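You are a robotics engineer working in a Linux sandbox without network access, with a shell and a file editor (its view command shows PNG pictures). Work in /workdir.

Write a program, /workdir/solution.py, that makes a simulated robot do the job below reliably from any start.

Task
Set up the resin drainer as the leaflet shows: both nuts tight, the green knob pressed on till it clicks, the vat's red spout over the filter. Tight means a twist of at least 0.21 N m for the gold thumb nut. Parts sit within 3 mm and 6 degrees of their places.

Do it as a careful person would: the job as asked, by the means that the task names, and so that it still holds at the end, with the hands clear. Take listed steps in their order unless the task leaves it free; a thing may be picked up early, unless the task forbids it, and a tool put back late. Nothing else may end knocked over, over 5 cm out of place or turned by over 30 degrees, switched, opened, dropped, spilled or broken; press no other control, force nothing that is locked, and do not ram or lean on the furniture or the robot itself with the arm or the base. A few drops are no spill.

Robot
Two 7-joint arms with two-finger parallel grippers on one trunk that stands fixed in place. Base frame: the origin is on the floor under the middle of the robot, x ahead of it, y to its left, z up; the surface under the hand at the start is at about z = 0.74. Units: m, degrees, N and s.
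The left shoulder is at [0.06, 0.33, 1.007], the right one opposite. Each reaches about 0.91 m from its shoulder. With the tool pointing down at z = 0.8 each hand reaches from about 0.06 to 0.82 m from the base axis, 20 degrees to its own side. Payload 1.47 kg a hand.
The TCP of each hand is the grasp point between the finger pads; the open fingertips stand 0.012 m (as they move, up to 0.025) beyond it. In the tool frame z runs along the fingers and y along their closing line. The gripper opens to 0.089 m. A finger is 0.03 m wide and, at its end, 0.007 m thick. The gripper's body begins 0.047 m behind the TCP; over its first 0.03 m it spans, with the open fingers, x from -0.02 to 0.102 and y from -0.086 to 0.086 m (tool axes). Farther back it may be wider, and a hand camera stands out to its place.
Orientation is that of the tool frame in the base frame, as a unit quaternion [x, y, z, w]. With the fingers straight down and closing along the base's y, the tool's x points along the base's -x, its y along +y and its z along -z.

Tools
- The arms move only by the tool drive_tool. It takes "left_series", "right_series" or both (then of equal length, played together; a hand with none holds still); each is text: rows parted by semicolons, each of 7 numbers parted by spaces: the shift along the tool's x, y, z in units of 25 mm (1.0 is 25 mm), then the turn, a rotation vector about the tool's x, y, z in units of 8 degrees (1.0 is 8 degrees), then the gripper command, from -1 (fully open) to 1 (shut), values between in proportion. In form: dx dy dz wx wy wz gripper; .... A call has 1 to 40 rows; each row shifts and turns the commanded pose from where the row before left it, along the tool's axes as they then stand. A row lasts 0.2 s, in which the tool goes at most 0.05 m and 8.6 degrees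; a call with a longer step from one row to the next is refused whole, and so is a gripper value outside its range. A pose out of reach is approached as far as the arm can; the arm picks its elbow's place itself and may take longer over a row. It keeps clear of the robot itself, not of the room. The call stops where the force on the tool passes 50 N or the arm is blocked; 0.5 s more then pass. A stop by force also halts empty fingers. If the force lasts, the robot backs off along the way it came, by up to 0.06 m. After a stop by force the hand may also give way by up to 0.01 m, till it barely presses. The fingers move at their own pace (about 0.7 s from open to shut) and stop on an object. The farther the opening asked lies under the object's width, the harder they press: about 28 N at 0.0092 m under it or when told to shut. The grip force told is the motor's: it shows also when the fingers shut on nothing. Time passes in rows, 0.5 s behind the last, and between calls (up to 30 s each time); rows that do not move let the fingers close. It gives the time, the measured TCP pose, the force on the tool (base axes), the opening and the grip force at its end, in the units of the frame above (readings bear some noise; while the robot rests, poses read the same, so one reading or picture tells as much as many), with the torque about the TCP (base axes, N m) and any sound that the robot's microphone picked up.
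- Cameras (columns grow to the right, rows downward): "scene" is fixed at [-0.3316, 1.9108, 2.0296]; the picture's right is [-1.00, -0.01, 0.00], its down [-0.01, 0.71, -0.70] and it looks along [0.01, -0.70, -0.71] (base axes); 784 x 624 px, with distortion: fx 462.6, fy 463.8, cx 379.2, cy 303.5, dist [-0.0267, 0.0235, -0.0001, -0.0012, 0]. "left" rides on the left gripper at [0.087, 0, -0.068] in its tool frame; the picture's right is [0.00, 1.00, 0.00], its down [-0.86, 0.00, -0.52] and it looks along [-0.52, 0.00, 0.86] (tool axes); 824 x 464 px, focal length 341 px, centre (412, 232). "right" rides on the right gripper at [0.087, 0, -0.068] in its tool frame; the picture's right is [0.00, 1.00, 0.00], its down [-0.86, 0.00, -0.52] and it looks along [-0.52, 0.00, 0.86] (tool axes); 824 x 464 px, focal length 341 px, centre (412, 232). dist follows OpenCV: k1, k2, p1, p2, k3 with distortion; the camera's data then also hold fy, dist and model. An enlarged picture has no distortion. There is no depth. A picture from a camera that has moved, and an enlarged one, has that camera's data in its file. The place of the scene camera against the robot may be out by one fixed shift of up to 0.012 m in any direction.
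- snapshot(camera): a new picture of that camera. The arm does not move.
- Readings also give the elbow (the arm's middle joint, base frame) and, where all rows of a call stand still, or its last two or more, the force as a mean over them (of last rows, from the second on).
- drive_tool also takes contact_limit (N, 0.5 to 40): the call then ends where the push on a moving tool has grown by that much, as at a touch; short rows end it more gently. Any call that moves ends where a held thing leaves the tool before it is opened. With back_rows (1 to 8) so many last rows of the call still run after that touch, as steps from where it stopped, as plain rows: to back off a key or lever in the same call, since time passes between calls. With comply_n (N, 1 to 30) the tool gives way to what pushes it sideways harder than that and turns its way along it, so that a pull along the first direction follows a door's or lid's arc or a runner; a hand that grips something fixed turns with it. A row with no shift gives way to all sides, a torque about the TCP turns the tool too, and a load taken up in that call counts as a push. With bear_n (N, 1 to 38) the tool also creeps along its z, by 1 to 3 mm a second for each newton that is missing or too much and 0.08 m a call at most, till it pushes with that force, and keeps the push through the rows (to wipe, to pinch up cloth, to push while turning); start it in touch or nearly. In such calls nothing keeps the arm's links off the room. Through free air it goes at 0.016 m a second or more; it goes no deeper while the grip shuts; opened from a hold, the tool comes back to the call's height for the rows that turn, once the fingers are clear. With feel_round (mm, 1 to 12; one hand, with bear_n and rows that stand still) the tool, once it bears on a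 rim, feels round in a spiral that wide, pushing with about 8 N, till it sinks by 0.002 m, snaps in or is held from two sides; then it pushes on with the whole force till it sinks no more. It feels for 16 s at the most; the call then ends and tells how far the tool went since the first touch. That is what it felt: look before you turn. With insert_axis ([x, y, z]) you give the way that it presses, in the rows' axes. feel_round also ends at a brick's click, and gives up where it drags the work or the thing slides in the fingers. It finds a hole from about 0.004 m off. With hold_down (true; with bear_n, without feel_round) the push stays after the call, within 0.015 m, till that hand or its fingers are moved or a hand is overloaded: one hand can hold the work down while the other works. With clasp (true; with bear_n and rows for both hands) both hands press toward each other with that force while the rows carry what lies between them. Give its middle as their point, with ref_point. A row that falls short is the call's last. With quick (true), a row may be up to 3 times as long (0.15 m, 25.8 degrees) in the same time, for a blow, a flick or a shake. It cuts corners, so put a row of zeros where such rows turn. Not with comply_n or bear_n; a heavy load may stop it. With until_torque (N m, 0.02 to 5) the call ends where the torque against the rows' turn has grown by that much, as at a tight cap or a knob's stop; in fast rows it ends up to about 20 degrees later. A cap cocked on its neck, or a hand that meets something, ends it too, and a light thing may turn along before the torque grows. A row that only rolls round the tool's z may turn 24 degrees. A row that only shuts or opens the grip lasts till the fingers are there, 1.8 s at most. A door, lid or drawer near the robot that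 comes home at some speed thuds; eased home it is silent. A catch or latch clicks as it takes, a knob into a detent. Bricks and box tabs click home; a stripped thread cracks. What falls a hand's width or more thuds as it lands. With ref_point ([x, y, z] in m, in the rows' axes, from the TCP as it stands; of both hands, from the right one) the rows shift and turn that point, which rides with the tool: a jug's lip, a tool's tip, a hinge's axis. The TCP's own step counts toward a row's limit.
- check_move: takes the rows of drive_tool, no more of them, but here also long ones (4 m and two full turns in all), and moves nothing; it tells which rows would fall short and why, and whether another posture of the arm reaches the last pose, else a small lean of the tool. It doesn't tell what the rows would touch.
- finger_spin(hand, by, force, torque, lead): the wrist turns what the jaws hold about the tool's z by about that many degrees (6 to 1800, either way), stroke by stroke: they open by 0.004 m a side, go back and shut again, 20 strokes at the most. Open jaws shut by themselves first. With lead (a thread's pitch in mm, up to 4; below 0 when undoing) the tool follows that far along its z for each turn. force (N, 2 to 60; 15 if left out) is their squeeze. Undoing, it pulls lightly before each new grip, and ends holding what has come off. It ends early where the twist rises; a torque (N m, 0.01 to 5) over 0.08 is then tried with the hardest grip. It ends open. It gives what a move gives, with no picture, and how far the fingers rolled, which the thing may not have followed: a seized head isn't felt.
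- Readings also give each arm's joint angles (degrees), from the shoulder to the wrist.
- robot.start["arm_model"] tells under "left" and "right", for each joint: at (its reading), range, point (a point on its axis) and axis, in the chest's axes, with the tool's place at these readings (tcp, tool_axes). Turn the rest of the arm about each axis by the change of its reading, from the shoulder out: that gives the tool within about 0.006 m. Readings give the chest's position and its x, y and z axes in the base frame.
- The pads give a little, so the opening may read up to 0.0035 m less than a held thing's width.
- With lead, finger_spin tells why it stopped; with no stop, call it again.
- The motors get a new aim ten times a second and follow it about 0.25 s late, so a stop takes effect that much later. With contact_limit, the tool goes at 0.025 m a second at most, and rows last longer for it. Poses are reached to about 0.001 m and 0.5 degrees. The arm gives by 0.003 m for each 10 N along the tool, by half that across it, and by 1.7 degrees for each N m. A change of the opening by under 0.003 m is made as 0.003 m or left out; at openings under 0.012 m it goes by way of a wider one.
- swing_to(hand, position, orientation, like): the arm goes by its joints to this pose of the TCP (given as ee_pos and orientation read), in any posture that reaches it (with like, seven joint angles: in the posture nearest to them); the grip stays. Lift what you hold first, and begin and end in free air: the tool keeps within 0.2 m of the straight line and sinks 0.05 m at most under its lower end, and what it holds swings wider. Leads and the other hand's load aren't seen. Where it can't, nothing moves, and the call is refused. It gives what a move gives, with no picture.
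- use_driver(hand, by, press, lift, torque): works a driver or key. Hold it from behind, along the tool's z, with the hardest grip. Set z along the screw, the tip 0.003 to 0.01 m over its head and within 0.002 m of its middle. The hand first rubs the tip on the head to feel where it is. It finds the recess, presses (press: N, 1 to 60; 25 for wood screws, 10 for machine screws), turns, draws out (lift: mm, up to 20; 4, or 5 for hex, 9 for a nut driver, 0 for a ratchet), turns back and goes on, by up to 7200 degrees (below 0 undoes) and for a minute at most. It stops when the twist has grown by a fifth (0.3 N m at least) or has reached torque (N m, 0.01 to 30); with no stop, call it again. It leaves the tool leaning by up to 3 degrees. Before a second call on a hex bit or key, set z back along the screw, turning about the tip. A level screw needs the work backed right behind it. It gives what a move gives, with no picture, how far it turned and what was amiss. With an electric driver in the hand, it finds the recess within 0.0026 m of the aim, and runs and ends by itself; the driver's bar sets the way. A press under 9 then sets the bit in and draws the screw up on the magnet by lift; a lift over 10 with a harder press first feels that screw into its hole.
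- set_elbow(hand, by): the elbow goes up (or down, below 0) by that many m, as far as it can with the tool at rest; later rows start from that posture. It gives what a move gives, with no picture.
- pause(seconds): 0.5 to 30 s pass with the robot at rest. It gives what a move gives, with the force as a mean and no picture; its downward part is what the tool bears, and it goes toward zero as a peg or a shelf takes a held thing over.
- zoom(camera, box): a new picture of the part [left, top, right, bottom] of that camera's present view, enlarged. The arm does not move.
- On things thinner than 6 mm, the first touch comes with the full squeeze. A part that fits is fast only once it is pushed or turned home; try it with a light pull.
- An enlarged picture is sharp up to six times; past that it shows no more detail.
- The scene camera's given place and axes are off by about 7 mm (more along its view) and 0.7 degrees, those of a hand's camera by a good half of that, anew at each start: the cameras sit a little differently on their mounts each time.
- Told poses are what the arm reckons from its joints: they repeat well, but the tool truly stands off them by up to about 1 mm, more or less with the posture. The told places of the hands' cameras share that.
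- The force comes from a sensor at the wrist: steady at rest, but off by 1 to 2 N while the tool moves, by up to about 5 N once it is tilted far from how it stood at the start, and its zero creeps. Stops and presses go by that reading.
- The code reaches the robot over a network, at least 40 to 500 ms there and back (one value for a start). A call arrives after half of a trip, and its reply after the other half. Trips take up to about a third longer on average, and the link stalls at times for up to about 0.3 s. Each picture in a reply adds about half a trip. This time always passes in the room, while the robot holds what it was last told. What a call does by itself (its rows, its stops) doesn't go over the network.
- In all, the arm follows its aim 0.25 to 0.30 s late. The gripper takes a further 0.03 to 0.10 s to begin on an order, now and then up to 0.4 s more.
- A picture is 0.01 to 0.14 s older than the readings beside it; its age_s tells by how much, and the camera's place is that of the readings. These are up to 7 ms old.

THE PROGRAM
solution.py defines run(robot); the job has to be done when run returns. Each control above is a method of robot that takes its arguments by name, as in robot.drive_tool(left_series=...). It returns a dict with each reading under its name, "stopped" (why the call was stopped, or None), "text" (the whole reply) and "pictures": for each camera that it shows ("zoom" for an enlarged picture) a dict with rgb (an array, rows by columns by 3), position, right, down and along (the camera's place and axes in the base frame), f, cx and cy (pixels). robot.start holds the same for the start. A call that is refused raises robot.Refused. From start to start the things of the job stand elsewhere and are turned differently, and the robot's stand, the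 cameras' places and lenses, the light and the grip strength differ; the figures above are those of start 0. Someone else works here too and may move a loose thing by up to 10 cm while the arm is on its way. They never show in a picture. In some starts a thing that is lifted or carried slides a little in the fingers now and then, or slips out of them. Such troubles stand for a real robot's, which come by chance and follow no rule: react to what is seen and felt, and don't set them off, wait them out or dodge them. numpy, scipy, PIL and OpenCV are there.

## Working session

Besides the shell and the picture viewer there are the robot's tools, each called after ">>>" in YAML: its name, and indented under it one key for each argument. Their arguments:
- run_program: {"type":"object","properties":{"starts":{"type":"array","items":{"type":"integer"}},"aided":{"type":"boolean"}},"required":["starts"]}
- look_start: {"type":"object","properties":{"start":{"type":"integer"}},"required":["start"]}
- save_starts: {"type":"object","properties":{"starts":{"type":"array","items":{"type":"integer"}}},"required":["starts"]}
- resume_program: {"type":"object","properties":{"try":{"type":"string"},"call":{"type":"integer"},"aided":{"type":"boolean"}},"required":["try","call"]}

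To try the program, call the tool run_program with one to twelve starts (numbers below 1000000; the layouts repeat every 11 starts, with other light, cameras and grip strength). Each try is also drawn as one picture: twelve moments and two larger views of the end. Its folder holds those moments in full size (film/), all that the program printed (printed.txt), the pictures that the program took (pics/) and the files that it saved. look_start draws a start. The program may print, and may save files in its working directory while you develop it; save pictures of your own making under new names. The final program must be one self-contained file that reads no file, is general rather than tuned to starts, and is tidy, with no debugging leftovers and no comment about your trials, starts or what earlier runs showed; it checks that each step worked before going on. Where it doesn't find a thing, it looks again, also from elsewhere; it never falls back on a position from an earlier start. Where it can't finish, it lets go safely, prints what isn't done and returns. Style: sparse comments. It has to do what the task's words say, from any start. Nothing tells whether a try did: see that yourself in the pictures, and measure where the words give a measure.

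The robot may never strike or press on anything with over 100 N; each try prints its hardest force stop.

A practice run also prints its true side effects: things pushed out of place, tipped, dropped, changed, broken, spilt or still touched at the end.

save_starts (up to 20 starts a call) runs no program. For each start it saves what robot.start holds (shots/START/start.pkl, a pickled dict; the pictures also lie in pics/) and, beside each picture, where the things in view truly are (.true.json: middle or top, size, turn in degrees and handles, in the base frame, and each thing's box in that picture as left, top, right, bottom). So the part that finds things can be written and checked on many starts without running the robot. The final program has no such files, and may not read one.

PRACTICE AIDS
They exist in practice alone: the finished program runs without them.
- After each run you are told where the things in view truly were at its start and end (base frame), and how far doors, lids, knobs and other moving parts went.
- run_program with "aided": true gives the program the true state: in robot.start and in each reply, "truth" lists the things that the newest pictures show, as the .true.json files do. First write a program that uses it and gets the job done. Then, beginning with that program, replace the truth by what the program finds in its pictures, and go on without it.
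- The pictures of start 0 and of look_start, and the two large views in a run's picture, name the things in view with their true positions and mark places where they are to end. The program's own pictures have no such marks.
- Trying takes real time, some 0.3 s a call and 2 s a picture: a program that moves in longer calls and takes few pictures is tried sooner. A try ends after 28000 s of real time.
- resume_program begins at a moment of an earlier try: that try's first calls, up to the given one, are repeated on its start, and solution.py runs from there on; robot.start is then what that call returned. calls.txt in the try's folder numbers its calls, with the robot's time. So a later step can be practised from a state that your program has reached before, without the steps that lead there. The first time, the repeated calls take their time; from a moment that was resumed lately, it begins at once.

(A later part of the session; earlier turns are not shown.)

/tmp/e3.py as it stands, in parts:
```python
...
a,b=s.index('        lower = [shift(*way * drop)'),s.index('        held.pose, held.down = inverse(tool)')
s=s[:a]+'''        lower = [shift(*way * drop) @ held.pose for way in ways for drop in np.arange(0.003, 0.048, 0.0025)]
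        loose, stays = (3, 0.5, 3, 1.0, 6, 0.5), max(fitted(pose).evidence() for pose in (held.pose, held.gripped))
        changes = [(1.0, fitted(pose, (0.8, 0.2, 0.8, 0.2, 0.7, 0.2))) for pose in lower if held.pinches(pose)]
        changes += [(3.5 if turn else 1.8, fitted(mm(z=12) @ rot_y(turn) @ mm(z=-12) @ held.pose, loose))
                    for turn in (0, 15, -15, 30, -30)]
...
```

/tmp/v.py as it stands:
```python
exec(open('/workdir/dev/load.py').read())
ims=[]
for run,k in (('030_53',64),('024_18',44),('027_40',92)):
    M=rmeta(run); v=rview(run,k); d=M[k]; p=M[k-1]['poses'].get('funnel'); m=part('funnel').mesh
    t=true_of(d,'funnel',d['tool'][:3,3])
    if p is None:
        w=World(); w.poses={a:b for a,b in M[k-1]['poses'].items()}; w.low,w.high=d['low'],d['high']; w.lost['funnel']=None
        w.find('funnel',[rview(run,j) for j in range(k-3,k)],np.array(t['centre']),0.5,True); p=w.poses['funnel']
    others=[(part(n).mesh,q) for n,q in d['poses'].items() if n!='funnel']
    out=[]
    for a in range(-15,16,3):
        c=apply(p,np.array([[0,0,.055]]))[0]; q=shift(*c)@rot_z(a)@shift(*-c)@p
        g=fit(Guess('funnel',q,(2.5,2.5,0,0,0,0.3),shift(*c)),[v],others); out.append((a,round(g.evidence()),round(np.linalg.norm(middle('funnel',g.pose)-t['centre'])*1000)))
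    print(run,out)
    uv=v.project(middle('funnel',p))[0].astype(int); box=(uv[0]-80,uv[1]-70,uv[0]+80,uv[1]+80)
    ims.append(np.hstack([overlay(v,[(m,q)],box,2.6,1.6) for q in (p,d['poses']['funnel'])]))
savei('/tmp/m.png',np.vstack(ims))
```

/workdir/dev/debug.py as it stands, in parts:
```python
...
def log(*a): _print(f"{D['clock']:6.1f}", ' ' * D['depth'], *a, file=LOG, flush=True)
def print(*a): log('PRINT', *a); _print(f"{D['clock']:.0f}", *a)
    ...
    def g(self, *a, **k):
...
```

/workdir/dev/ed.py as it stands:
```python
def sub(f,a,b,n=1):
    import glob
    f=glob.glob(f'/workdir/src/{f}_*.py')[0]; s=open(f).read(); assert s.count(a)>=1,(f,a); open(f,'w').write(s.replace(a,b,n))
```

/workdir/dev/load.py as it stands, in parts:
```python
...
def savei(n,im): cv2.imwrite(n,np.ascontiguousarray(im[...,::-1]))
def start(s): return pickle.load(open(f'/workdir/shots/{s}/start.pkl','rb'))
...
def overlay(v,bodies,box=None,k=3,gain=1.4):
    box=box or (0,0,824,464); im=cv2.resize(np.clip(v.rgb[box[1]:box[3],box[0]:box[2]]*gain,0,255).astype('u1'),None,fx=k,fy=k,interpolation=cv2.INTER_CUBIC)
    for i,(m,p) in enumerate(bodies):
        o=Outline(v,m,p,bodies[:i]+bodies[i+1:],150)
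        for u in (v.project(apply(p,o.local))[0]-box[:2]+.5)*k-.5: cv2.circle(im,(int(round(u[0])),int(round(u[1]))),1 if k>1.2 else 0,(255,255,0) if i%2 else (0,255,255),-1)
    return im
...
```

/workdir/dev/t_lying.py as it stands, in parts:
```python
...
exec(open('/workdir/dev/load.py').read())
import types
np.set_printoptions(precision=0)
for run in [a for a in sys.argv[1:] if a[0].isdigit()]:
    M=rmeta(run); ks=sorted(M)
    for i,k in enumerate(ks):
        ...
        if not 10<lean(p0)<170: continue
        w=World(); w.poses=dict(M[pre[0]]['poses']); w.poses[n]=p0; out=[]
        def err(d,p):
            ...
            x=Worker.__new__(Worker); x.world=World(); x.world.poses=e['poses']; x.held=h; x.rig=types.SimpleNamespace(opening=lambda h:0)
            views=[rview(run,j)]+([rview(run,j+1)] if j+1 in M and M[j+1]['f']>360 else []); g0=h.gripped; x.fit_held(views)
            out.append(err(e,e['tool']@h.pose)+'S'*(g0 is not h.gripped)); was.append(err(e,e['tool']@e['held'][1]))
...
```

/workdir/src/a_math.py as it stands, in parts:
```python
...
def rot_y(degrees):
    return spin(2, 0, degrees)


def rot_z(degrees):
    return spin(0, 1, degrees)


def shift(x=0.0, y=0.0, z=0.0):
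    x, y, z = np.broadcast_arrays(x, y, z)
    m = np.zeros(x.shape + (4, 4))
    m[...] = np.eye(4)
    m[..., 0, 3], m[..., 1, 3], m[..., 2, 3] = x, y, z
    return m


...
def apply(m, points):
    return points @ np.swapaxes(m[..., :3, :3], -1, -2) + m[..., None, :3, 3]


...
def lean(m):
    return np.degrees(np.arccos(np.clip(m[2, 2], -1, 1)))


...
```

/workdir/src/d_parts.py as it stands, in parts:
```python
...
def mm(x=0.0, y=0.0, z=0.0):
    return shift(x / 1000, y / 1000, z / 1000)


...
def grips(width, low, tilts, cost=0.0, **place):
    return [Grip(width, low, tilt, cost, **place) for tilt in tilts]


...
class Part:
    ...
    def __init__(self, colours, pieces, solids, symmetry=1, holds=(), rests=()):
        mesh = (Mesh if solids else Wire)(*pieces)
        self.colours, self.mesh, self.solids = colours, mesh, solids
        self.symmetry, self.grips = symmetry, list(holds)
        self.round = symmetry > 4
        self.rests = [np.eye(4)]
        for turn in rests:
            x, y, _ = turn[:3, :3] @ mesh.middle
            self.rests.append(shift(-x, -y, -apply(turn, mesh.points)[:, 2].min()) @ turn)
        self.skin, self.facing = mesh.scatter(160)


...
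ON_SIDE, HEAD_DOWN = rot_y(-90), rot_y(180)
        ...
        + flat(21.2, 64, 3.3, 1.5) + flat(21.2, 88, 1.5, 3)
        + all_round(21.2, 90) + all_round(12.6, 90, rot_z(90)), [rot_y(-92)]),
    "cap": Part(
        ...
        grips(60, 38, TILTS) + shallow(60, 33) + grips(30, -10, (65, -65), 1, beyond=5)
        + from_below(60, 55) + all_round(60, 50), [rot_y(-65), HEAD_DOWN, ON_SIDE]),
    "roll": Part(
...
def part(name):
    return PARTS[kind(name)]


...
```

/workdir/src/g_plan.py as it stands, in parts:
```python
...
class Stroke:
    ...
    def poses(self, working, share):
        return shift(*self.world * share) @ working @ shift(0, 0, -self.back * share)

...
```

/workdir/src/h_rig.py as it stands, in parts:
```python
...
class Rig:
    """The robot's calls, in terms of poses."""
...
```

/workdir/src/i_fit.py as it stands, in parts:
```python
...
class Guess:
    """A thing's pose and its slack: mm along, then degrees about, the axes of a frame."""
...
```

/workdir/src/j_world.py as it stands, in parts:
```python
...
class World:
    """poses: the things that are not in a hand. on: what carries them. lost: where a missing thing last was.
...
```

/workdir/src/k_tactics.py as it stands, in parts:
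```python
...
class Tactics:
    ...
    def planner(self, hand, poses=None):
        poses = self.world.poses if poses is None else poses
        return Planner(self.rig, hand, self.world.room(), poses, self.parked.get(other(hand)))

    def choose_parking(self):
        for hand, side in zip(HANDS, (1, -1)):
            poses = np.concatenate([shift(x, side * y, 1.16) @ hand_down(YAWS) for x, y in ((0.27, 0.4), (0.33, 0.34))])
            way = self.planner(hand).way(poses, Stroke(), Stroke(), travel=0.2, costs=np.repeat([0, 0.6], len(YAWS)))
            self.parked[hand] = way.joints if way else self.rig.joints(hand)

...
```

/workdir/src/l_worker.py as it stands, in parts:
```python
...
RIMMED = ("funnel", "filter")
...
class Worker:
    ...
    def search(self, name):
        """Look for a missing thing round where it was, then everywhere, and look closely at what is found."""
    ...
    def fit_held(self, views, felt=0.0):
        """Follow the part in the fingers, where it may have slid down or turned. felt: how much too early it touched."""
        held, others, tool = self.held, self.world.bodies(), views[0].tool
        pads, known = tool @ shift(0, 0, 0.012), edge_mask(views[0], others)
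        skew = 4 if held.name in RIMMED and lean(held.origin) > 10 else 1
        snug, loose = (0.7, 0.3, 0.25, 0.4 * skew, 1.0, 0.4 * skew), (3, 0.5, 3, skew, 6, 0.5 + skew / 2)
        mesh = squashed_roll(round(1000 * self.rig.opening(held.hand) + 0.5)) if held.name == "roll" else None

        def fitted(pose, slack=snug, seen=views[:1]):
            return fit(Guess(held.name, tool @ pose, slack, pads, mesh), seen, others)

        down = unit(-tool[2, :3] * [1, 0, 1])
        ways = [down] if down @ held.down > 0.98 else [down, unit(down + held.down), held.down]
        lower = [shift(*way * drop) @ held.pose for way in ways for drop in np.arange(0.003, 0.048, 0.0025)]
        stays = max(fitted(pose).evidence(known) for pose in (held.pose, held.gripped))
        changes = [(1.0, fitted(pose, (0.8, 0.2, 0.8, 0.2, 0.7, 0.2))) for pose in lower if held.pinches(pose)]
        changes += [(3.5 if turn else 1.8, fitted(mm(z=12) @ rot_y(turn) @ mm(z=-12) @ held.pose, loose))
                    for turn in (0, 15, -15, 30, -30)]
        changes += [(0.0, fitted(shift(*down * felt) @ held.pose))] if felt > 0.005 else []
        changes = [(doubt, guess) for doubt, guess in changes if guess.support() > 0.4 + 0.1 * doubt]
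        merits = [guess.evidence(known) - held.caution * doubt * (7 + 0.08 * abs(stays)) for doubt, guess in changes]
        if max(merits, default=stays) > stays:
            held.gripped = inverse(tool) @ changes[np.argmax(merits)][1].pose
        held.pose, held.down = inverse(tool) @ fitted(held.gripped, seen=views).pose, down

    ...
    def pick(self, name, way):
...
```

View /tmp/m.png

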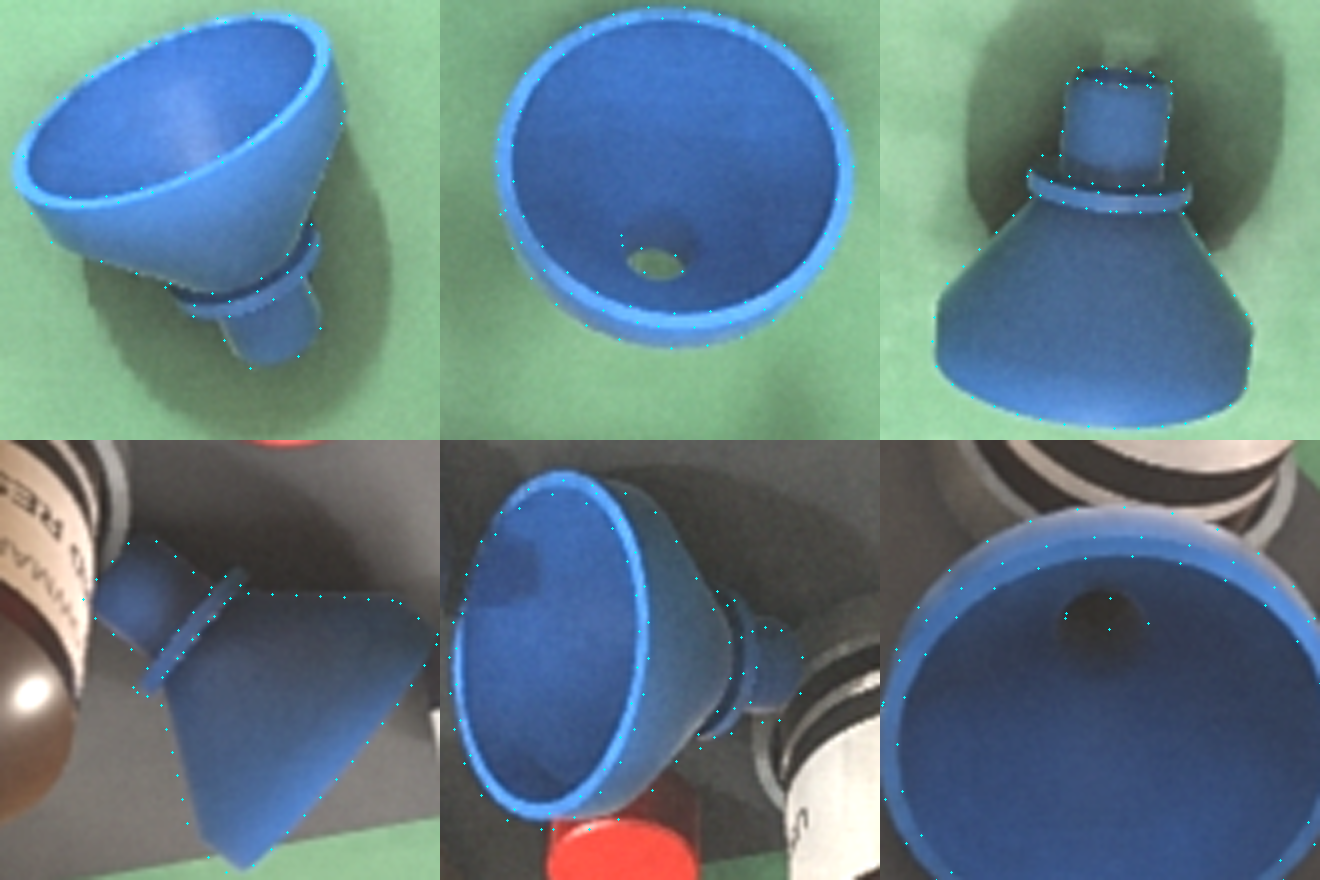

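```bash
cd /workdir && cat > /tmp/r.py <<'EOF'
import glob,re,collections,numpy as np
R=collections.defaultdict(list)
for f in glob.glob('runs/0[23]*/log.txt'):
    if int(f[5:8])<26: continue
    for l in open(f):
        m=re.search(r'< find (\w+) (\S+) \[.*?\] on None \[.*?\] T\[(.*?)\] tilt (\S+)/(\d+)',l) 
        if m and float(m[2])>0.85 and float(m[4])>10:
            T=[float(x) for x in m[3].split()]
            if np.abs(T).max()<5: R[m[1].rstrip('12'),round(float(m[4])/5)*5].append((T[2],float(m[4])-int(m[5])))
for k in sorted(R): print(k,len(R[k]),np.median(R[k],axis=0).round(1))
EOF
python3 /tmp/r.py; cat > /tmp/e1.py <<'EOF'
exec(open('/workdir/dev/ed.py').read())
sub('d','shift(-x, -y, -apply(turn, mesh.points)[:, 2].min()) @ turn','shift(-x, -y, -(mesh.points @ turn[2, :3]).min()) @ turn')
sub('d','[rot_y(-65), HEAD_DOWN, ON_SIDE]','[mm(z=-1.2) @ rot_y(-65), HEAD_DOWN, ON_SIDE]')
EOF
python3 /tmp/e1.py; sed -i 's/^    others=/    p=shift(0,0,0.7388-span("funnel",p)[0])@p; others=/' /tmp/v.py; python3 /tmp/v.py
```

```text
('funnel', 65) 28 [1.1 0.1]
('knob', 180) 5 [0.4 0. ]
('nut', 90) 2 [-0.2  0. ]
('nut', 180) 2 [0.2 0. ]
('post', 90) 24 [-0.3  0. ]
('roll', 90) 2 [-0.2  0. ]
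('scraper', 90) 10 [2.3 2. ]
030_53 [(-15, 117, 6), (-12, 118, 5), (-9, 128, 3), (-6, 130, 2), (-3, 133, 1), (0, 150, 0), (3, 135, 1), (6, 128, 2), (9, 121, 3), (12, 115, 4), (15, 90, 6)]
024_18 [(-15, 154, 3), (-12, 167, 2), (-9, 175, 1), (-6, 191, 1), (-3, 188, 1), (0, 175, 2), (3, 163, 3), (6, 140, 4), (9, 111, 6), (12, 107, 7), (15, 96, 8)]
027_40 [(-15, 139, 4), (-12, 153, 3), (-9, 160, 2), (-6, 165, 1), (-3, 184, 0), (0, 166, 1), (3, 157, 2), (6, 140, 3), (9, 116, 4), (12, 96, 6), (15, 105, 7)]
```

```bash
cd /workdir && grep -h "find scraper.*tilt 9" runs/02[6-9]*/log.txt | sed 's/.*on None//' | cut -c1-100 | head -12; cat dev/t_stuck.py | cut -c1-200; sed -n '/def way/,/def sweep/p' src/g_plan.py
```

```text
 ASKEW [0.1, 0.1, 0, 0, 0.63] T[1.6 7.1 6.5] tilt 93.7/87 yaw -89.1 
 [0.06, 0.09, 0.24, 1.09, 1.12] T[-0.3 -0.1  2.3] tilt 92.0/90 yaw 0.0 [2s]
 [0.11, 0, 0.3, 1.17, 1.16] T[-0.2  0.1  2.3] tilt 92.0/90 yaw -0.2 [2s]
 [0, 0, 0.34, 1.19, 1.18] T[-0.9  0.1  2.3] tilt 92.0/90 yaw 0.1 [2s]
 ASKEW [0.06, 0.08, 0.26, 1.11, 1.11] T[ 0.2 -0.4  0.5] tilt 90.0/90 yaw -0.1 [3s]
 [0.08, 0, 0.28, 1.18, 1.18] T[0.1 0.4 2.3] tilt 92.0/90 yaw -0.6 [2s]
 [0.06, 0, 0.3, 1.18, 1.18] T[0.3 0.6 2.3] tilt 92.0/90 yaw -0.5 [2s]
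 [0.05, 0, 0.32, 1.17, 1.17] T[0.4 0.  2.3] tilt 92.0/90 yaw -0.4 [2s]
 [0.01, 0, 0.16, 1.16, 1.17] T[0.3 0.9 2.3] tilt 92.0/90 yaw -0.2 [2s]
 [0, 0.12, 0.24, 1.13, 1.11] T[1.  0.9 2.3] tilt 92.0/90 yaw -0.6 [2s]
 ASKEW [0.08, 0.11, 0.42, 1.1, 1.09] T[ 0.4 -0.2  1.4] tilt 90.6/90 yaw -29.0 [2s]
 ASKEW [0.06, 0.13, 0.41, 1.08, 1.06] T[ 0.4 -0.5  2.2] tilt 90.3/90 yaw -81.6 [2s]
# t_stuck.py RUN VIEW NAME: plan for a part as found from the three views ending at VIEW
exec(open('/workdir/dev/t_find.py').read().split("if __name__")[0])
run,k,name=sys.argv[1],int(sys.argv[2]),sys.argv[3]
M=rmeta(run); w=world_of(M[k],name); w.lost[name]=None; views=[rview(run,j) for j in (k-2,k-1,k)]
print(w.find(name,views,None,0.3,True),middle(name,w.poses[name]),lean(w.poses[name]),w.askew)
class R: pass
r=R(); r.start=start(0); rig=Rig(r); T=Tactics(rig,w); T.choose_parking()
def show():
    t0=time.process_time(); t=T.to_spot(name); print('to_spot',t and (t.pick.hand,part(name).grips.index(t.pick.grip),t.pick.grip.tilt,t.pick.cost,t.cost,t.blockers),round(time.process_time()-t0))
show(); t0=time.process_time(); s=T.shove(name); print('shove',s and (s.hand,s.cost,s.pose[:3,3]*1000,s.go.world*1000,s.index),round(time.process_time()-t0))
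if s: w.poses[name]=shift(*s.go.world*0.8)@w.poses[name]; show()
    def way(self, poses, come, go, work=None, touched=(), movable=(), travel=1.0, costs=0.0):
        """The best way to one of the poses, or None. Things in movable may stand in it, at a price."""
        def price(gaps):
            total = np.zeros(len(next(iter(gaps.values()))))
            for name, gap in gaps.items():
                total += np.where(gap < 0, 4.0 if name in movable else np.inf, 0)
            near = [gap for name, gap in gaps.items() if name not in ("room", work, *touched)]
            return total + np.clip(1 - np.min(near, axis=0, initial=1) / 0.015, 0, 1)

        index = np.flatnonzero(np.linalg.norm(poses[:, :3, 3] - self.chain.shoulder, axis=1) < 0.91)
        if not len(index):
            return None
        inward, outward = (self.hand_gaps(poses[index], stroke, work, touched) for stroke in (come, go))
        gaps = {name: np.minimum(inward.get(name, 1), outward.get(name, 1)) for name in {*inward, *outward}}
        cost = price(gaps) + (np.zeros(len(poses)) + costs)[index]
        free = np.flatnonzero(np.isfinite(cost))
        if not len(free):
            return None
        k, q = self.chain.solve(poses[index[free]], step=7.0, margin=10.0)
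        k = free[k]
        cost = cost[k] + self.posture_cost(q, travel)
        order = np.argsort(cost)
        for batch in np.split(order, [40, 200, 800, 2400])[:4]:
            if not len(batch):
                break
            working, total = poses[index[k[batch]]], cost[batch]
            arms, ends, sound = [], [], np.ones(len(batch), bool)
            for stroke in (come, go):
                at = q[batch]
                for share in stroke.shares(0.03):
                    at, left = self.chain.follow(at, stroke.poses(working, share), 3 if share else 0)
                    links = self.chain.links(at)
                    arms.append(arm_balls(links))
                    sound &= (left < 5e-4) & (self.chain.room(at) > 8) & (at[:, 3] > 29)
                    sound &= self.own_gap(arms[-1], carried(links[3], gripper_balls(stroke.opening)[:14])) > 0.005
                ends.append(at)
            arm_gaps = {name: gap - 0.004 for name, gap in self.gaps(np.concatenate(arms, 1)).items()}
            total = np.where(sound, total + price(arm_gaps), np.inf)
            best = total.argmin()
            if np.isfinite(total[best]):
                j = k[batch[best]]
                blockers = {name for name in movable if name in gaps and min(gaps[name][j], arm_gaps[name][best]) < 0}
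                return Way(self.hand, index[j], working[best], come, go, ends[0][best],
                           total[best] + come.cost + go.cost, blockers)
        return None

    def sweep(self, centre, grip, work):
```

```bash
cd /workdir && cat > /tmp/v.py <<'EOF'
exec(open('/workdir/dev/load.py').read())
class R: pass
r=R(); r.start=start(0); rig=Rig(r); w=World(); w.poses={'leaflet':shift(0.9,-0.4,0.74)}; T=Tactics(rig,w); T.choose_parking()
P=part('scraper')
for turn in (rot_y(-92),rot_y(-90)):
    x,y,_=turn[:3,:3]@P.mesh.middle; rest=shift(-x,-y,-(P.mesh.points@turn[2,:3]).min())@turn
    for yaw in (0,90,200):
        w.poses['scraper']=shift(0.5,0.1,0.74)@rot_z(yaw)@rest
        print(round(lean(rest)),yaw,[(i,g.tilt) for i,g in enumerate(P.grips[:34]) if T.pick(T.planner('left'),'scraper',w.poses['scraper'],g)])
EOF
python3 /tmp/v.py; sed -n '/def hand_gaps/,/def own_gap/p' src/g_plan.py | head -40
```

```text
92 0 [(20, 45), (22, 65), (23, -65), (24, 90), (25, -90), (26, 45), (28, 65), (29, -65), (30, 90), (31, -90)]
92 90 [(20, 45), (22, 65), (23, -65), (24, 90), (25, -90), (26, 45), (28, 65), (29, -65), (30, 90), (31, -90)]
92 200 [(20, 45), (22, 65), (23, -65), (24, 90), (25, -90), (26, 45), (28, 65), (29, -65), (30, 90), (31, -90)]
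90 0 [(20, 45), (22, 65), (23, -65), (24, 90), (25, -90), (26, 45), (27, -45), (28, 65), (29, -65), (30, 90), (31, -90)]
90 90 [(20, 45), (22, 65), (23, -65), (24, 90), (25, -90), (26, 45), (27, -45), (28, 65), (29, -65), (30, 90), (31, -90)]
90 200 [(20, 45), (22, 65), (23, -65), (24, 90), (25, -90), (26, 45), (27, -45), (28, 65), (29, -65), (30, 90), (31, -90)]
    def hand_gaps(self, poses, stroke, work, touched):
        """Gaps of the gripper and its load along a stroke; the fingers may reach round the work."""
        along = np.stack([stroke.poses(poses, share) for share in stroke.shares(0.012)], 1)
        balls = gripper_balls(stroke.opening)
        gaps = self.gaps(carried(along, balls).reshape(len(poses), -1, 4), [work])
        if stroke.load is not None:
            swept = carried(along[:, ::2], stroke.load).reshape(len(poses), -1, 4)
            for name, gap in self.gaps(swept, ["room", work, *touched]).items():
                gaps[name] = np.minimum(gaps[name], gap)
        elif stroke.around:
            slim = balls * [1, 1, 1, 0.5] + [0, 0, 0, 0.0035]
            local = carried(stroke.around.pose @ inverse(poses)[:, None] @ along, slim)
            gaps[work] = Obstacle(part(work).solids).gaps(local.reshape(len(poses), -1, 4))
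        return gaps

    def posture_cost(self, q, travel):
        elbow = self.chain.links(q)[1][:, 2, 3] - self.chain.shoulder[2]
        return (np.maximum(0, 30 - self.chain.room(q)) / 25 + np.maximum(0, 55 - q[:, 3]) / 30
                + np.maximum(0, 0.1 - elbow) * 4 + np.abs(q - HOME)[:, :6].sum(1) / 700
                + travel * np.abs(q - self.now).max(1) / 250)

    def way(self, poses, come, go, work=None, touched=(), movable=(), travel=1.0, costs=0.0):
        """The best way to one of the poses, or None. Things in movable may stand in it, at a price."""
        def price(gaps):
            total = np.zeros(len(next(iter(gaps.values()))))
            for name, gap in gaps.items():
                total += np.where(gap < 0, 4.0 if name in movable else np.inf, 0)
            near = [gap for name, gap in gaps.items() if name not in ("room", work, *touched)]
            return total + np.clip(1 - np.min(near, axis=0, initial=1) / 0.015, 0, 1)

        index = np.flatnonzero(np.linalg.norm(poses[:, :3, 3] - self.chain.shoulder, axis=1) < 0.91)
        if not len(index):
            return None
        inward, outward = (self.hand_gaps(poses[index], stroke, work, touched) for stroke in (come, go))
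        gaps = {name: np.minimum(inward.get(name, 1), outward.get(name, 1)) for name in {*inward, *outward}}
        cost = price(gaps) + (np.zeros(len(poses)) + costs)[index]
        free = np.flatnonzero(np.isfinite(cost))
        if not len(free):
            return None
        k, q = self.chain.solve(poses[index[free]], step=7.0, margin=10.0)
```

```bash
cd /workdir && sed -i 's/\[rot_y(-92)\]/[ON_SIDE]/' src/d_parts.py && sed -i "s/        w=World(); w.poses=dict(M\[pre\[0\]\]\['poses'\]); w.poses\[n\]=p0; out=\[\]/        if n=='funnel' and abs(span(n,p0)[0]-0.74)<0.0005: p0=mm(z=-1.2)@p0\n&/" dev/t_lying.py; export OMP_NUM_THREADS=1; (timeout 560 python3 dev/t_lying.py 024_12 024_18 025_23 025_29 026_34 029_48 029_51 029_56 > /tmp/a.txt 2>&1 &  timeout 560 python3 dev/t_lying.py 030_53 030_56 027_38 027_40  028_45 029_52 > /tmp/b.txt 2>&1; wait); cut -c1-200 /tmp/a.txt /tmp/b.txt; cat dev/drops.py
```

```text
024_18 funnel 46 -30 1/0 1/0 1/0 | 2/0S 3/0 3/-3    was 5/-2 3/-3 3/-3
025_23 funnel 61 -30 2/0 2/0 2/0 | 1/2 1/-1 3/3 1/-0S    was 0/-0 0/-1 0/-1 0/-1
025_29 funnel 46 -30 3/0 3/0 5/0 | 2/-0S 2/0 3/-0 3/-0    was 3/0 2/-2 2/-3 2/-1
026_34 funnel 72 -45 1/0 1/0 1/0 | 1/0 1/1 1/-1 3/-2    was 3/1 2/-3 2/-3 2/-4
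029_48 funnel 58 15 1/0 1/0 1/0 | 1/-1 2/-1 2/-1    was 1/-1 1/-1 1/-1
029_51 funnel 55 -30 2/0 2/0 3/0 | 2/3 2/3 1/0    was 1/-0 2/-0 1/-0
029_56 funnel 61 -45 1/0 1/0 1/0 | 1/-1 1/1 1/-1 7/10S    was 2/0 3/-4 2/-4 2/-4
030_53 funnel 56 -65 1/0 1/0 1/0 | 1/0 2/-0    was 1/1 1/-0
030_53 funnel 67 -30 1/1 0/1 0/1 | 1/0 1/-5 2/-1 2/-1    was 5/2 5/-10 5/-9 5/-9
030_53 funnel 91 0 3/-0 3/0 2/0 | 1/0 2/-0    was 2/1 2/-1
030_56 funnel 61 -45 1/0 1/0 1/0 | 1/-0 1/1 1/-0 1/1    was 3/4 2/-6 2/-5 2/-6
027_38 funnel 86 -65 1/0 2/0 1/0 | 2/0 2/-0S 1/-0    was 1/1 2/-1 1/-1
027_40 funnel 94 -30 0/0 0/0 0/0 | 1/0    was 3/2
028_45 funnel 79 15 0/0 1/0 0/0 | 1/0 1/0 1/-0    was 1/-0 1/0 1/-0
029_52 funnel 57 15 3/-0 3/-0 3/-0 | 2/-0 1/0    was 2/-0 1/0
# practice only: open the jaws on purpose to rehearse the recovery
DROP = dict(rng=None, seen=set(), count=0, when=None)
def drop_now(job):
    h, rig = job.held, job.rig; asked = rig.asked[h.hand]; DROP['when'] = None
    log('PRINT DROP', h.name, (job.here()[:3, 3] * 1000).round())
    rig.jaws(h.hand, h.grip.wide + 0.01); rig.jaws(h.hand, asked)
_pick0 = Worker.pick
def pick0(self, name, way):
    if DROP['rng'] is None: DROP['rng'] = np.random.default_rng(int(self.rig.robot.start['pictures']['left']['rgb'].sum()))
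    _pick0(self, name, way); rng = DROP['rng']
    if name not in DROP['seen'] and DROP['count'] < MAXDROPS and rng.random() < PDROP.get(kind(name), PDROP['']):
        DROP['count'] += 1; DROP['when'] = rng.choice(['lift', 'swing', 'hover'], p=[0.2, 0.55, 0.25])
    DROP['seen'].add(name)
    if DROP['when'] == 'lift': drop_now(self); self.feel()
Worker.pick = pick0
_swing0 = Rig.swing
def swing0(self, hand, goal, splits=2):
    job = D['job']
    if DROP['when'] == 'swing' and job.held and job.held.hand == hand and DROP['rng'].random() < 0.7:
        DROP['when'] = None; s = DROP['rng'].uniform(0.2, 1); _swing0(self, hand, self.joints(hand) * (1 - s) + goal * s); drop_now(job); return
    _swing0(self, hand, goal, splits)
Rig.swing = swing0
_hover0 = Worker.hover
def hover0(self, *a):
    way = _hover0(self, *a)
    if DROP['when']: drop_now(self); self.feel()
    return way
Worker.hover = hover0
MAXDROPS, PDROP = 4, {'': 0.35, 'cradle': 0.2, 'vat': 0.2}
_search0 = Job.search
def search0(self, name):
    _search0(self, name)
    if PSHOVE and name not in self.world.placed and not self.world.on.get(name) and ('shove', name) not in DROP['seen'] and np.random.default_rng(D['n']).random() < PSHOVE:
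        DROP['seen'].add(('shove', name)); log('PRINT SHOVE', name, middle(name, self.world.poses[name]) * 1000); self.shove(name); log('PRINT to', middle(name, self.world.poses[name]) * 1000); self.world.drop(name, self.world.poses[name])
Job.search = search0
PSHOVE = 0.4
```

```bash
cd /workdir && cat > /tmp/e1.py <<'EOF'
exec(open('/workdir/dev/ed.py').read())
sub('l','''        skew = 4 if held.name in RIMMED and lean(held.origin) > 10 else 1
        snug, loose = (0.7, 0.3, 0.25, 0.4 * skew, 1.0, 0.4 * skew), (3, 0.5, 3, skew, 6, 0.5 + skew / 2)
''','''        skew = 3 if held.name in RIMMED and lean(held.origin) > 10 else 1
        snug, loose = (0.7, 0.3, 0.25, 0.4, 1.0, 0.4), (3, 0.5, 3, skew, 6, skew / 2)
''')
EOF
python3 /tmp/e1.py; export OMP_NUM_THREADS=1; (timeout 560 python3 dev/t_lying.py 024_12 024_18 025_23 025_29 026_34 029_48 029_51 029_56 > /tmp/a.txt 2>&1 &  timeout 560 python3 dev/t_lying.py 030_53 030_56 027_38 027_40  028_45 029_52 > /tmp/b.txt 2>&1; wait); cut -c1-200 /tmp/a.txt /tmp/b.txt
```

```text
024_18 funnel 46 -30 1/0 1/0 1/0 | 2/1S 3/-0 2/-1    was 5/-2 3/-3 3/-3
025_23 funnel 61 -30 2/0 2/0 2/0 | 2/1 0/-0S 1/-1 1/-1    was 0/-0 0/-1 0/-1 0/-1
025_29 funnel 46 -30 3/0 3/0 5/0 | 3/0S 2/0 2/-0 2/0    was 3/0 2/-2 2/-3 2/-1
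026_34 funnel 72 -45 1/0 1/0 1/0 | 1/0 0/1 1/-0 3/-1    was 3/1 2/-3 2/-3 2/-4
029_48 funnel 58 15 1/0 1/0 1/0 | 1/-1 2/-1 2/-1    was 1/-1 1/-1 1/-1
029_51 funnel 55 -30 2/0 2/0 3/0 | 1/-0S 2/-0 1/-0    was 1/-0 2/-0 1/-0
029_56 funnel 61 -45 1/0 1/0 1/0 | 1/-1 2/2 2/1 7/10S    was 2/0 3/-4 2/-4 2/-4
030_53 funnel 56 -65 1/0 1/0 1/0 | 1/0 2/-1    was 1/1 1/-0
030_53 funnel 67 -30 1/1 0/1 0/1 | 1/0S 1/-1 2/-1 1/0    was 5/2 5/-10 5/-9 5/-9
030_53 funnel 91 0 3/-0 3/0 2/0 | 2/0 3/-0    was 2/1 2/-1
030_56 funnel 61 -45 1/0 1/0 1/0 | 1/0 1/2 2/1 1/1    was 3/4 2/-6 2/-5 2/-6
027_38 funnel 86 -65 1/0 2/0 1/0 | 2/1 2/-0S 1/-0    was 1/1 2/-1 1/-1
027_40 funnel 94 -30 0/0 0/0 0/0 | 1/0    was 3/2
028_45 funnel 79 15 0/0 1/0 0/0 | 1/-0 1/0 1/-0    was 1/-0 1/0 1/-0
029_52 funnel 57 15 3/-0 3/-0 3/-0 | 2/-0 1/0    was 2/-0 1/0
```

```bash
cd /workdir && cat > /tmp/v.py <<'EOF'
import sys
sys.argv=['x','029_56']
src=open('/workdir/dev/t_lying.py').read()
src=src.replace("import types","""import types
EV=[]; _ev=Guess.evidence
def ev(self,*a): r=_ev(self,*a); EV.append((round(r),round(_ev(self)),round(lean(self.pose)),sum(len(o.local) for o in self.outlines),self.pose)); return r
Guess.evidence=ev""").replace("g0=h.gripped; x.fit_held(views)","g0=h.gripped; EV.clear(); x.fit_held(views); print(j,[e[:4] for e in EV])")
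exec(src)
v=views[0]; m=part('funnel').mesh; b=max(EV,key=lambda e:e[0])
savei('/tmp/m.png',np.hstack([overlay(v,[(m,p)],(292,200,532,464),2.5,1.6) for p in (EV[0][4],b[4])]))
EOF
python3 /tmp/v.py
```

```text
61 [(182, 182, 65, 374), (182, 182, 65, 374), (182, 182, 66, 370), (72, 72, 67, 359), (187, 187, 66, 369), (186, 186, 66, 372), (185, 185, 66, 366), (130, 130, 55, 419), (163, 163, 72, 366)]
62 [(105, 122, 5, 375), (-17, -8, 7, 377), (97, 113, 5, 366), (2, 6, 5, 360), (94, 112, 5, 365), (23, 32, 5, 363), (97, 114, 5, 371), (62, 76, 17, 412)]
63 [(84, 98, 7, 374), (-30, -24, 6, 374), (54, 67, 15, 409)]
65 [(-19, -16, 5, 372), (-21, -18, 5, 375), (67, 73, 14, 432)]
029_56 funnel 61 -45 1/0 1/0 1/0 | 1/-1 2/2 2/1 7/10S    was 2/0 3/-4 2/-4 2/-4
```

View /tmp/m.png

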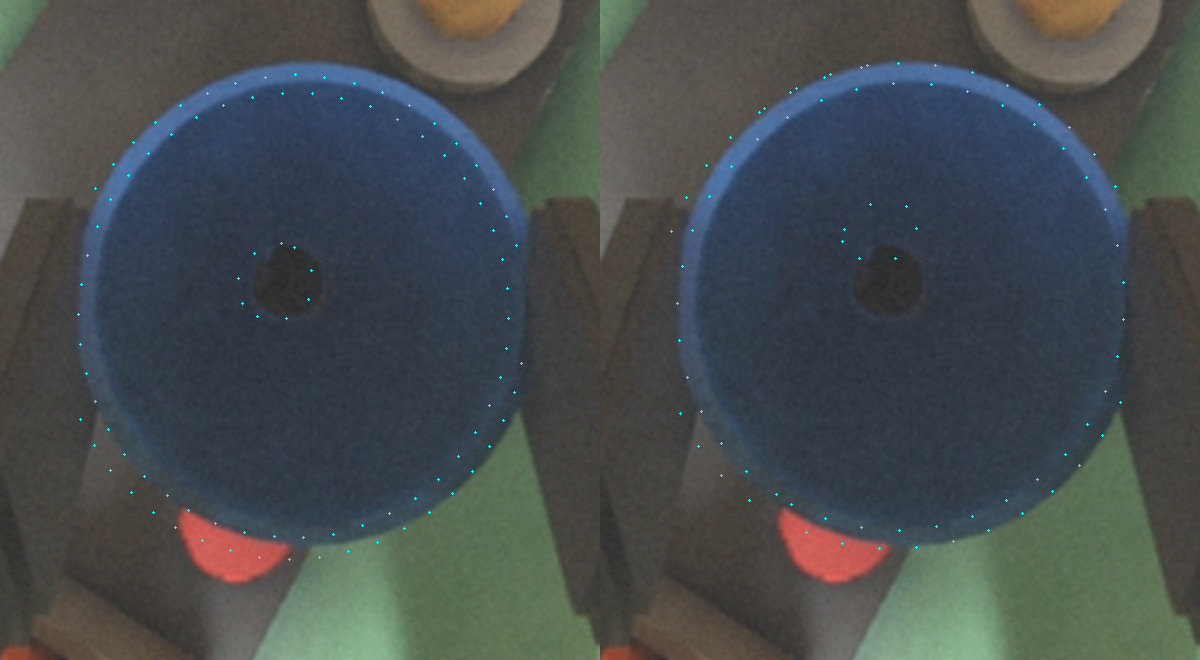

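```bash
cd /workdir && cat > /tmp/e1.py <<'EOF'
exec(open('/workdir/dev/ed.py').read())
sub('l','''        changes += [(3.5 if turn else 1.8,''','''        changes += [(1.8, fitted(held.pose, (2, 0.6, 2, 0.2, 0.4, 0.2)))]
        changes += [(3.5 if turn else 1.8,''')
EOF
python3 /tmp/e1.py; export OMP_NUM_THREADS=1; (timeout 560 python3 dev/t_lying.py 024_18 025_23 025_29 026_34 029_51 029_56 030_53 030_56 > /tmp/a.txt 2>&1 &  timeout 560 python3 dev/t_held.py 029_48 029_50 029_53 029_55 029_57 -q > /tmp/b.txt 2>&1; wait); cut -c1-200 /tmp/a.txt /tmp/b.txt
```

```text
024_18 funnel 46 -30 1/0 1/0 1/0 | 2/0S 3/-0 2/-1    was 5/-2 3/-3 3/-3
025_23 funnel 61 -30 2/0 2/0 2/0 | 1/1S 1/2 2/3 1/3    was 0/-0 0/-1 0/-1 0/-1
025_29 funnel 46 -30 3/0 3/0 5/0 | 3/0S 2/0 2/-0 2/0    was 3/0 2/-2 2/-3 2/-1
026_34 funnel 72 -45 1/0 1/0 1/0 | 1/0 0/1 1/-0 3/-1    was 3/1 2/-3 2/-3 2/-4
029_51 funnel 55 -30 2/0 2/0 3/0 | 1/-0S 2/-0 1/-0    was 1/-0 2/-0 1/-0
029_56 funnel 61 -45 1/0 1/0 1/0 | 1/-1 2/2 2/1 2/0S    was 2/0 3/-4 2/-4 2/-4
030_53 funnel 56 -65 1/0 1/0 1/0 | 1/0 2/-1    was 1/1 1/-0
030_53 funnel 67 -30 1/1 0/1 0/1 | 1/1S 1/-1 2/-1 1/-0    was 5/2 5/-10 5/-9 5/-9
030_53 funnel 91 0 3/-0 3/0 2/0 | 2/0 3/-0    was 2/1 2/-1
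030_56 funnel 61 -45 1/0 1/0 1/0 | 1/0 1/2 2/1 1/1    was 3/4 2/-6 2/-5 2/-6
cap      n  15 jump [1.  1.5 1.7] left [0. 0. 0.] 0/0 []
scraper  n  15 jump [0.5 0.6 0.7] left [0. 0. 0.] 0/0 []
     ('029_55', 36, '', [-3, 2, 7], [0, 0, 1], 'was', [2, -1, -6], (5, 13))
bottle   n  15 jump [0.4 0.7 0.9] left [0. 0. 0.] 0/0 []
spindle  n  15 jump [0.6 0.9 0.9] left [0. 0. 0.] 0/0 []
funnel   n  17 jump [1.  1.2 1.3] left [0. 0. 0.] 0/0 []
roll     n  15 jump [0.6 1.2 1.2] left [0. 0. 0.] 0/0 []
filter   n  15 jump [0.3 1.  1.3] left [0. 0. 0.] 0/0 []
knob     n  28 jump [0.7 1.1 1.1] left [0. 0. 0.] 0/0 []
     ('029_53', 80, '', [4, 0, -4], [5, 1, -3], 'was', [0, 1, 0], (-6, 31))
     ('029_57', 84, '', [3, 0, -1], [3, 0, -1], 'was', [0, 0, 1], (9, 34))
post     n  45 jump [2.9 3.6 3.9] left [0. 0. 0.] 0/0 []
cradle   n  20 jump [0.6 1.1 1.2] left [0. 0. 0.] 0/0 []
     ('029_57', 130, '', [2, -1, -1], [0, 0, -1], 'was', [-2, 1, 0], (121, 158))
nut      n  30 jump [0.6 0.8 1. ] left [0. 0. 0.] 0/0 []
     ('029_50', 122, '', [-4, 2, 3], [-2, 1, 2], 'was', [2, -1, -1], (-1, 26))
vat      n  20 jump [0.4 1.2 2.2] left [0. 0. 0.] 0/0 []
     ('029_48', 171, '', [0, -2, -2], [0, -1, -1], 'was', [0, 1, 2], (76, 102))
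```

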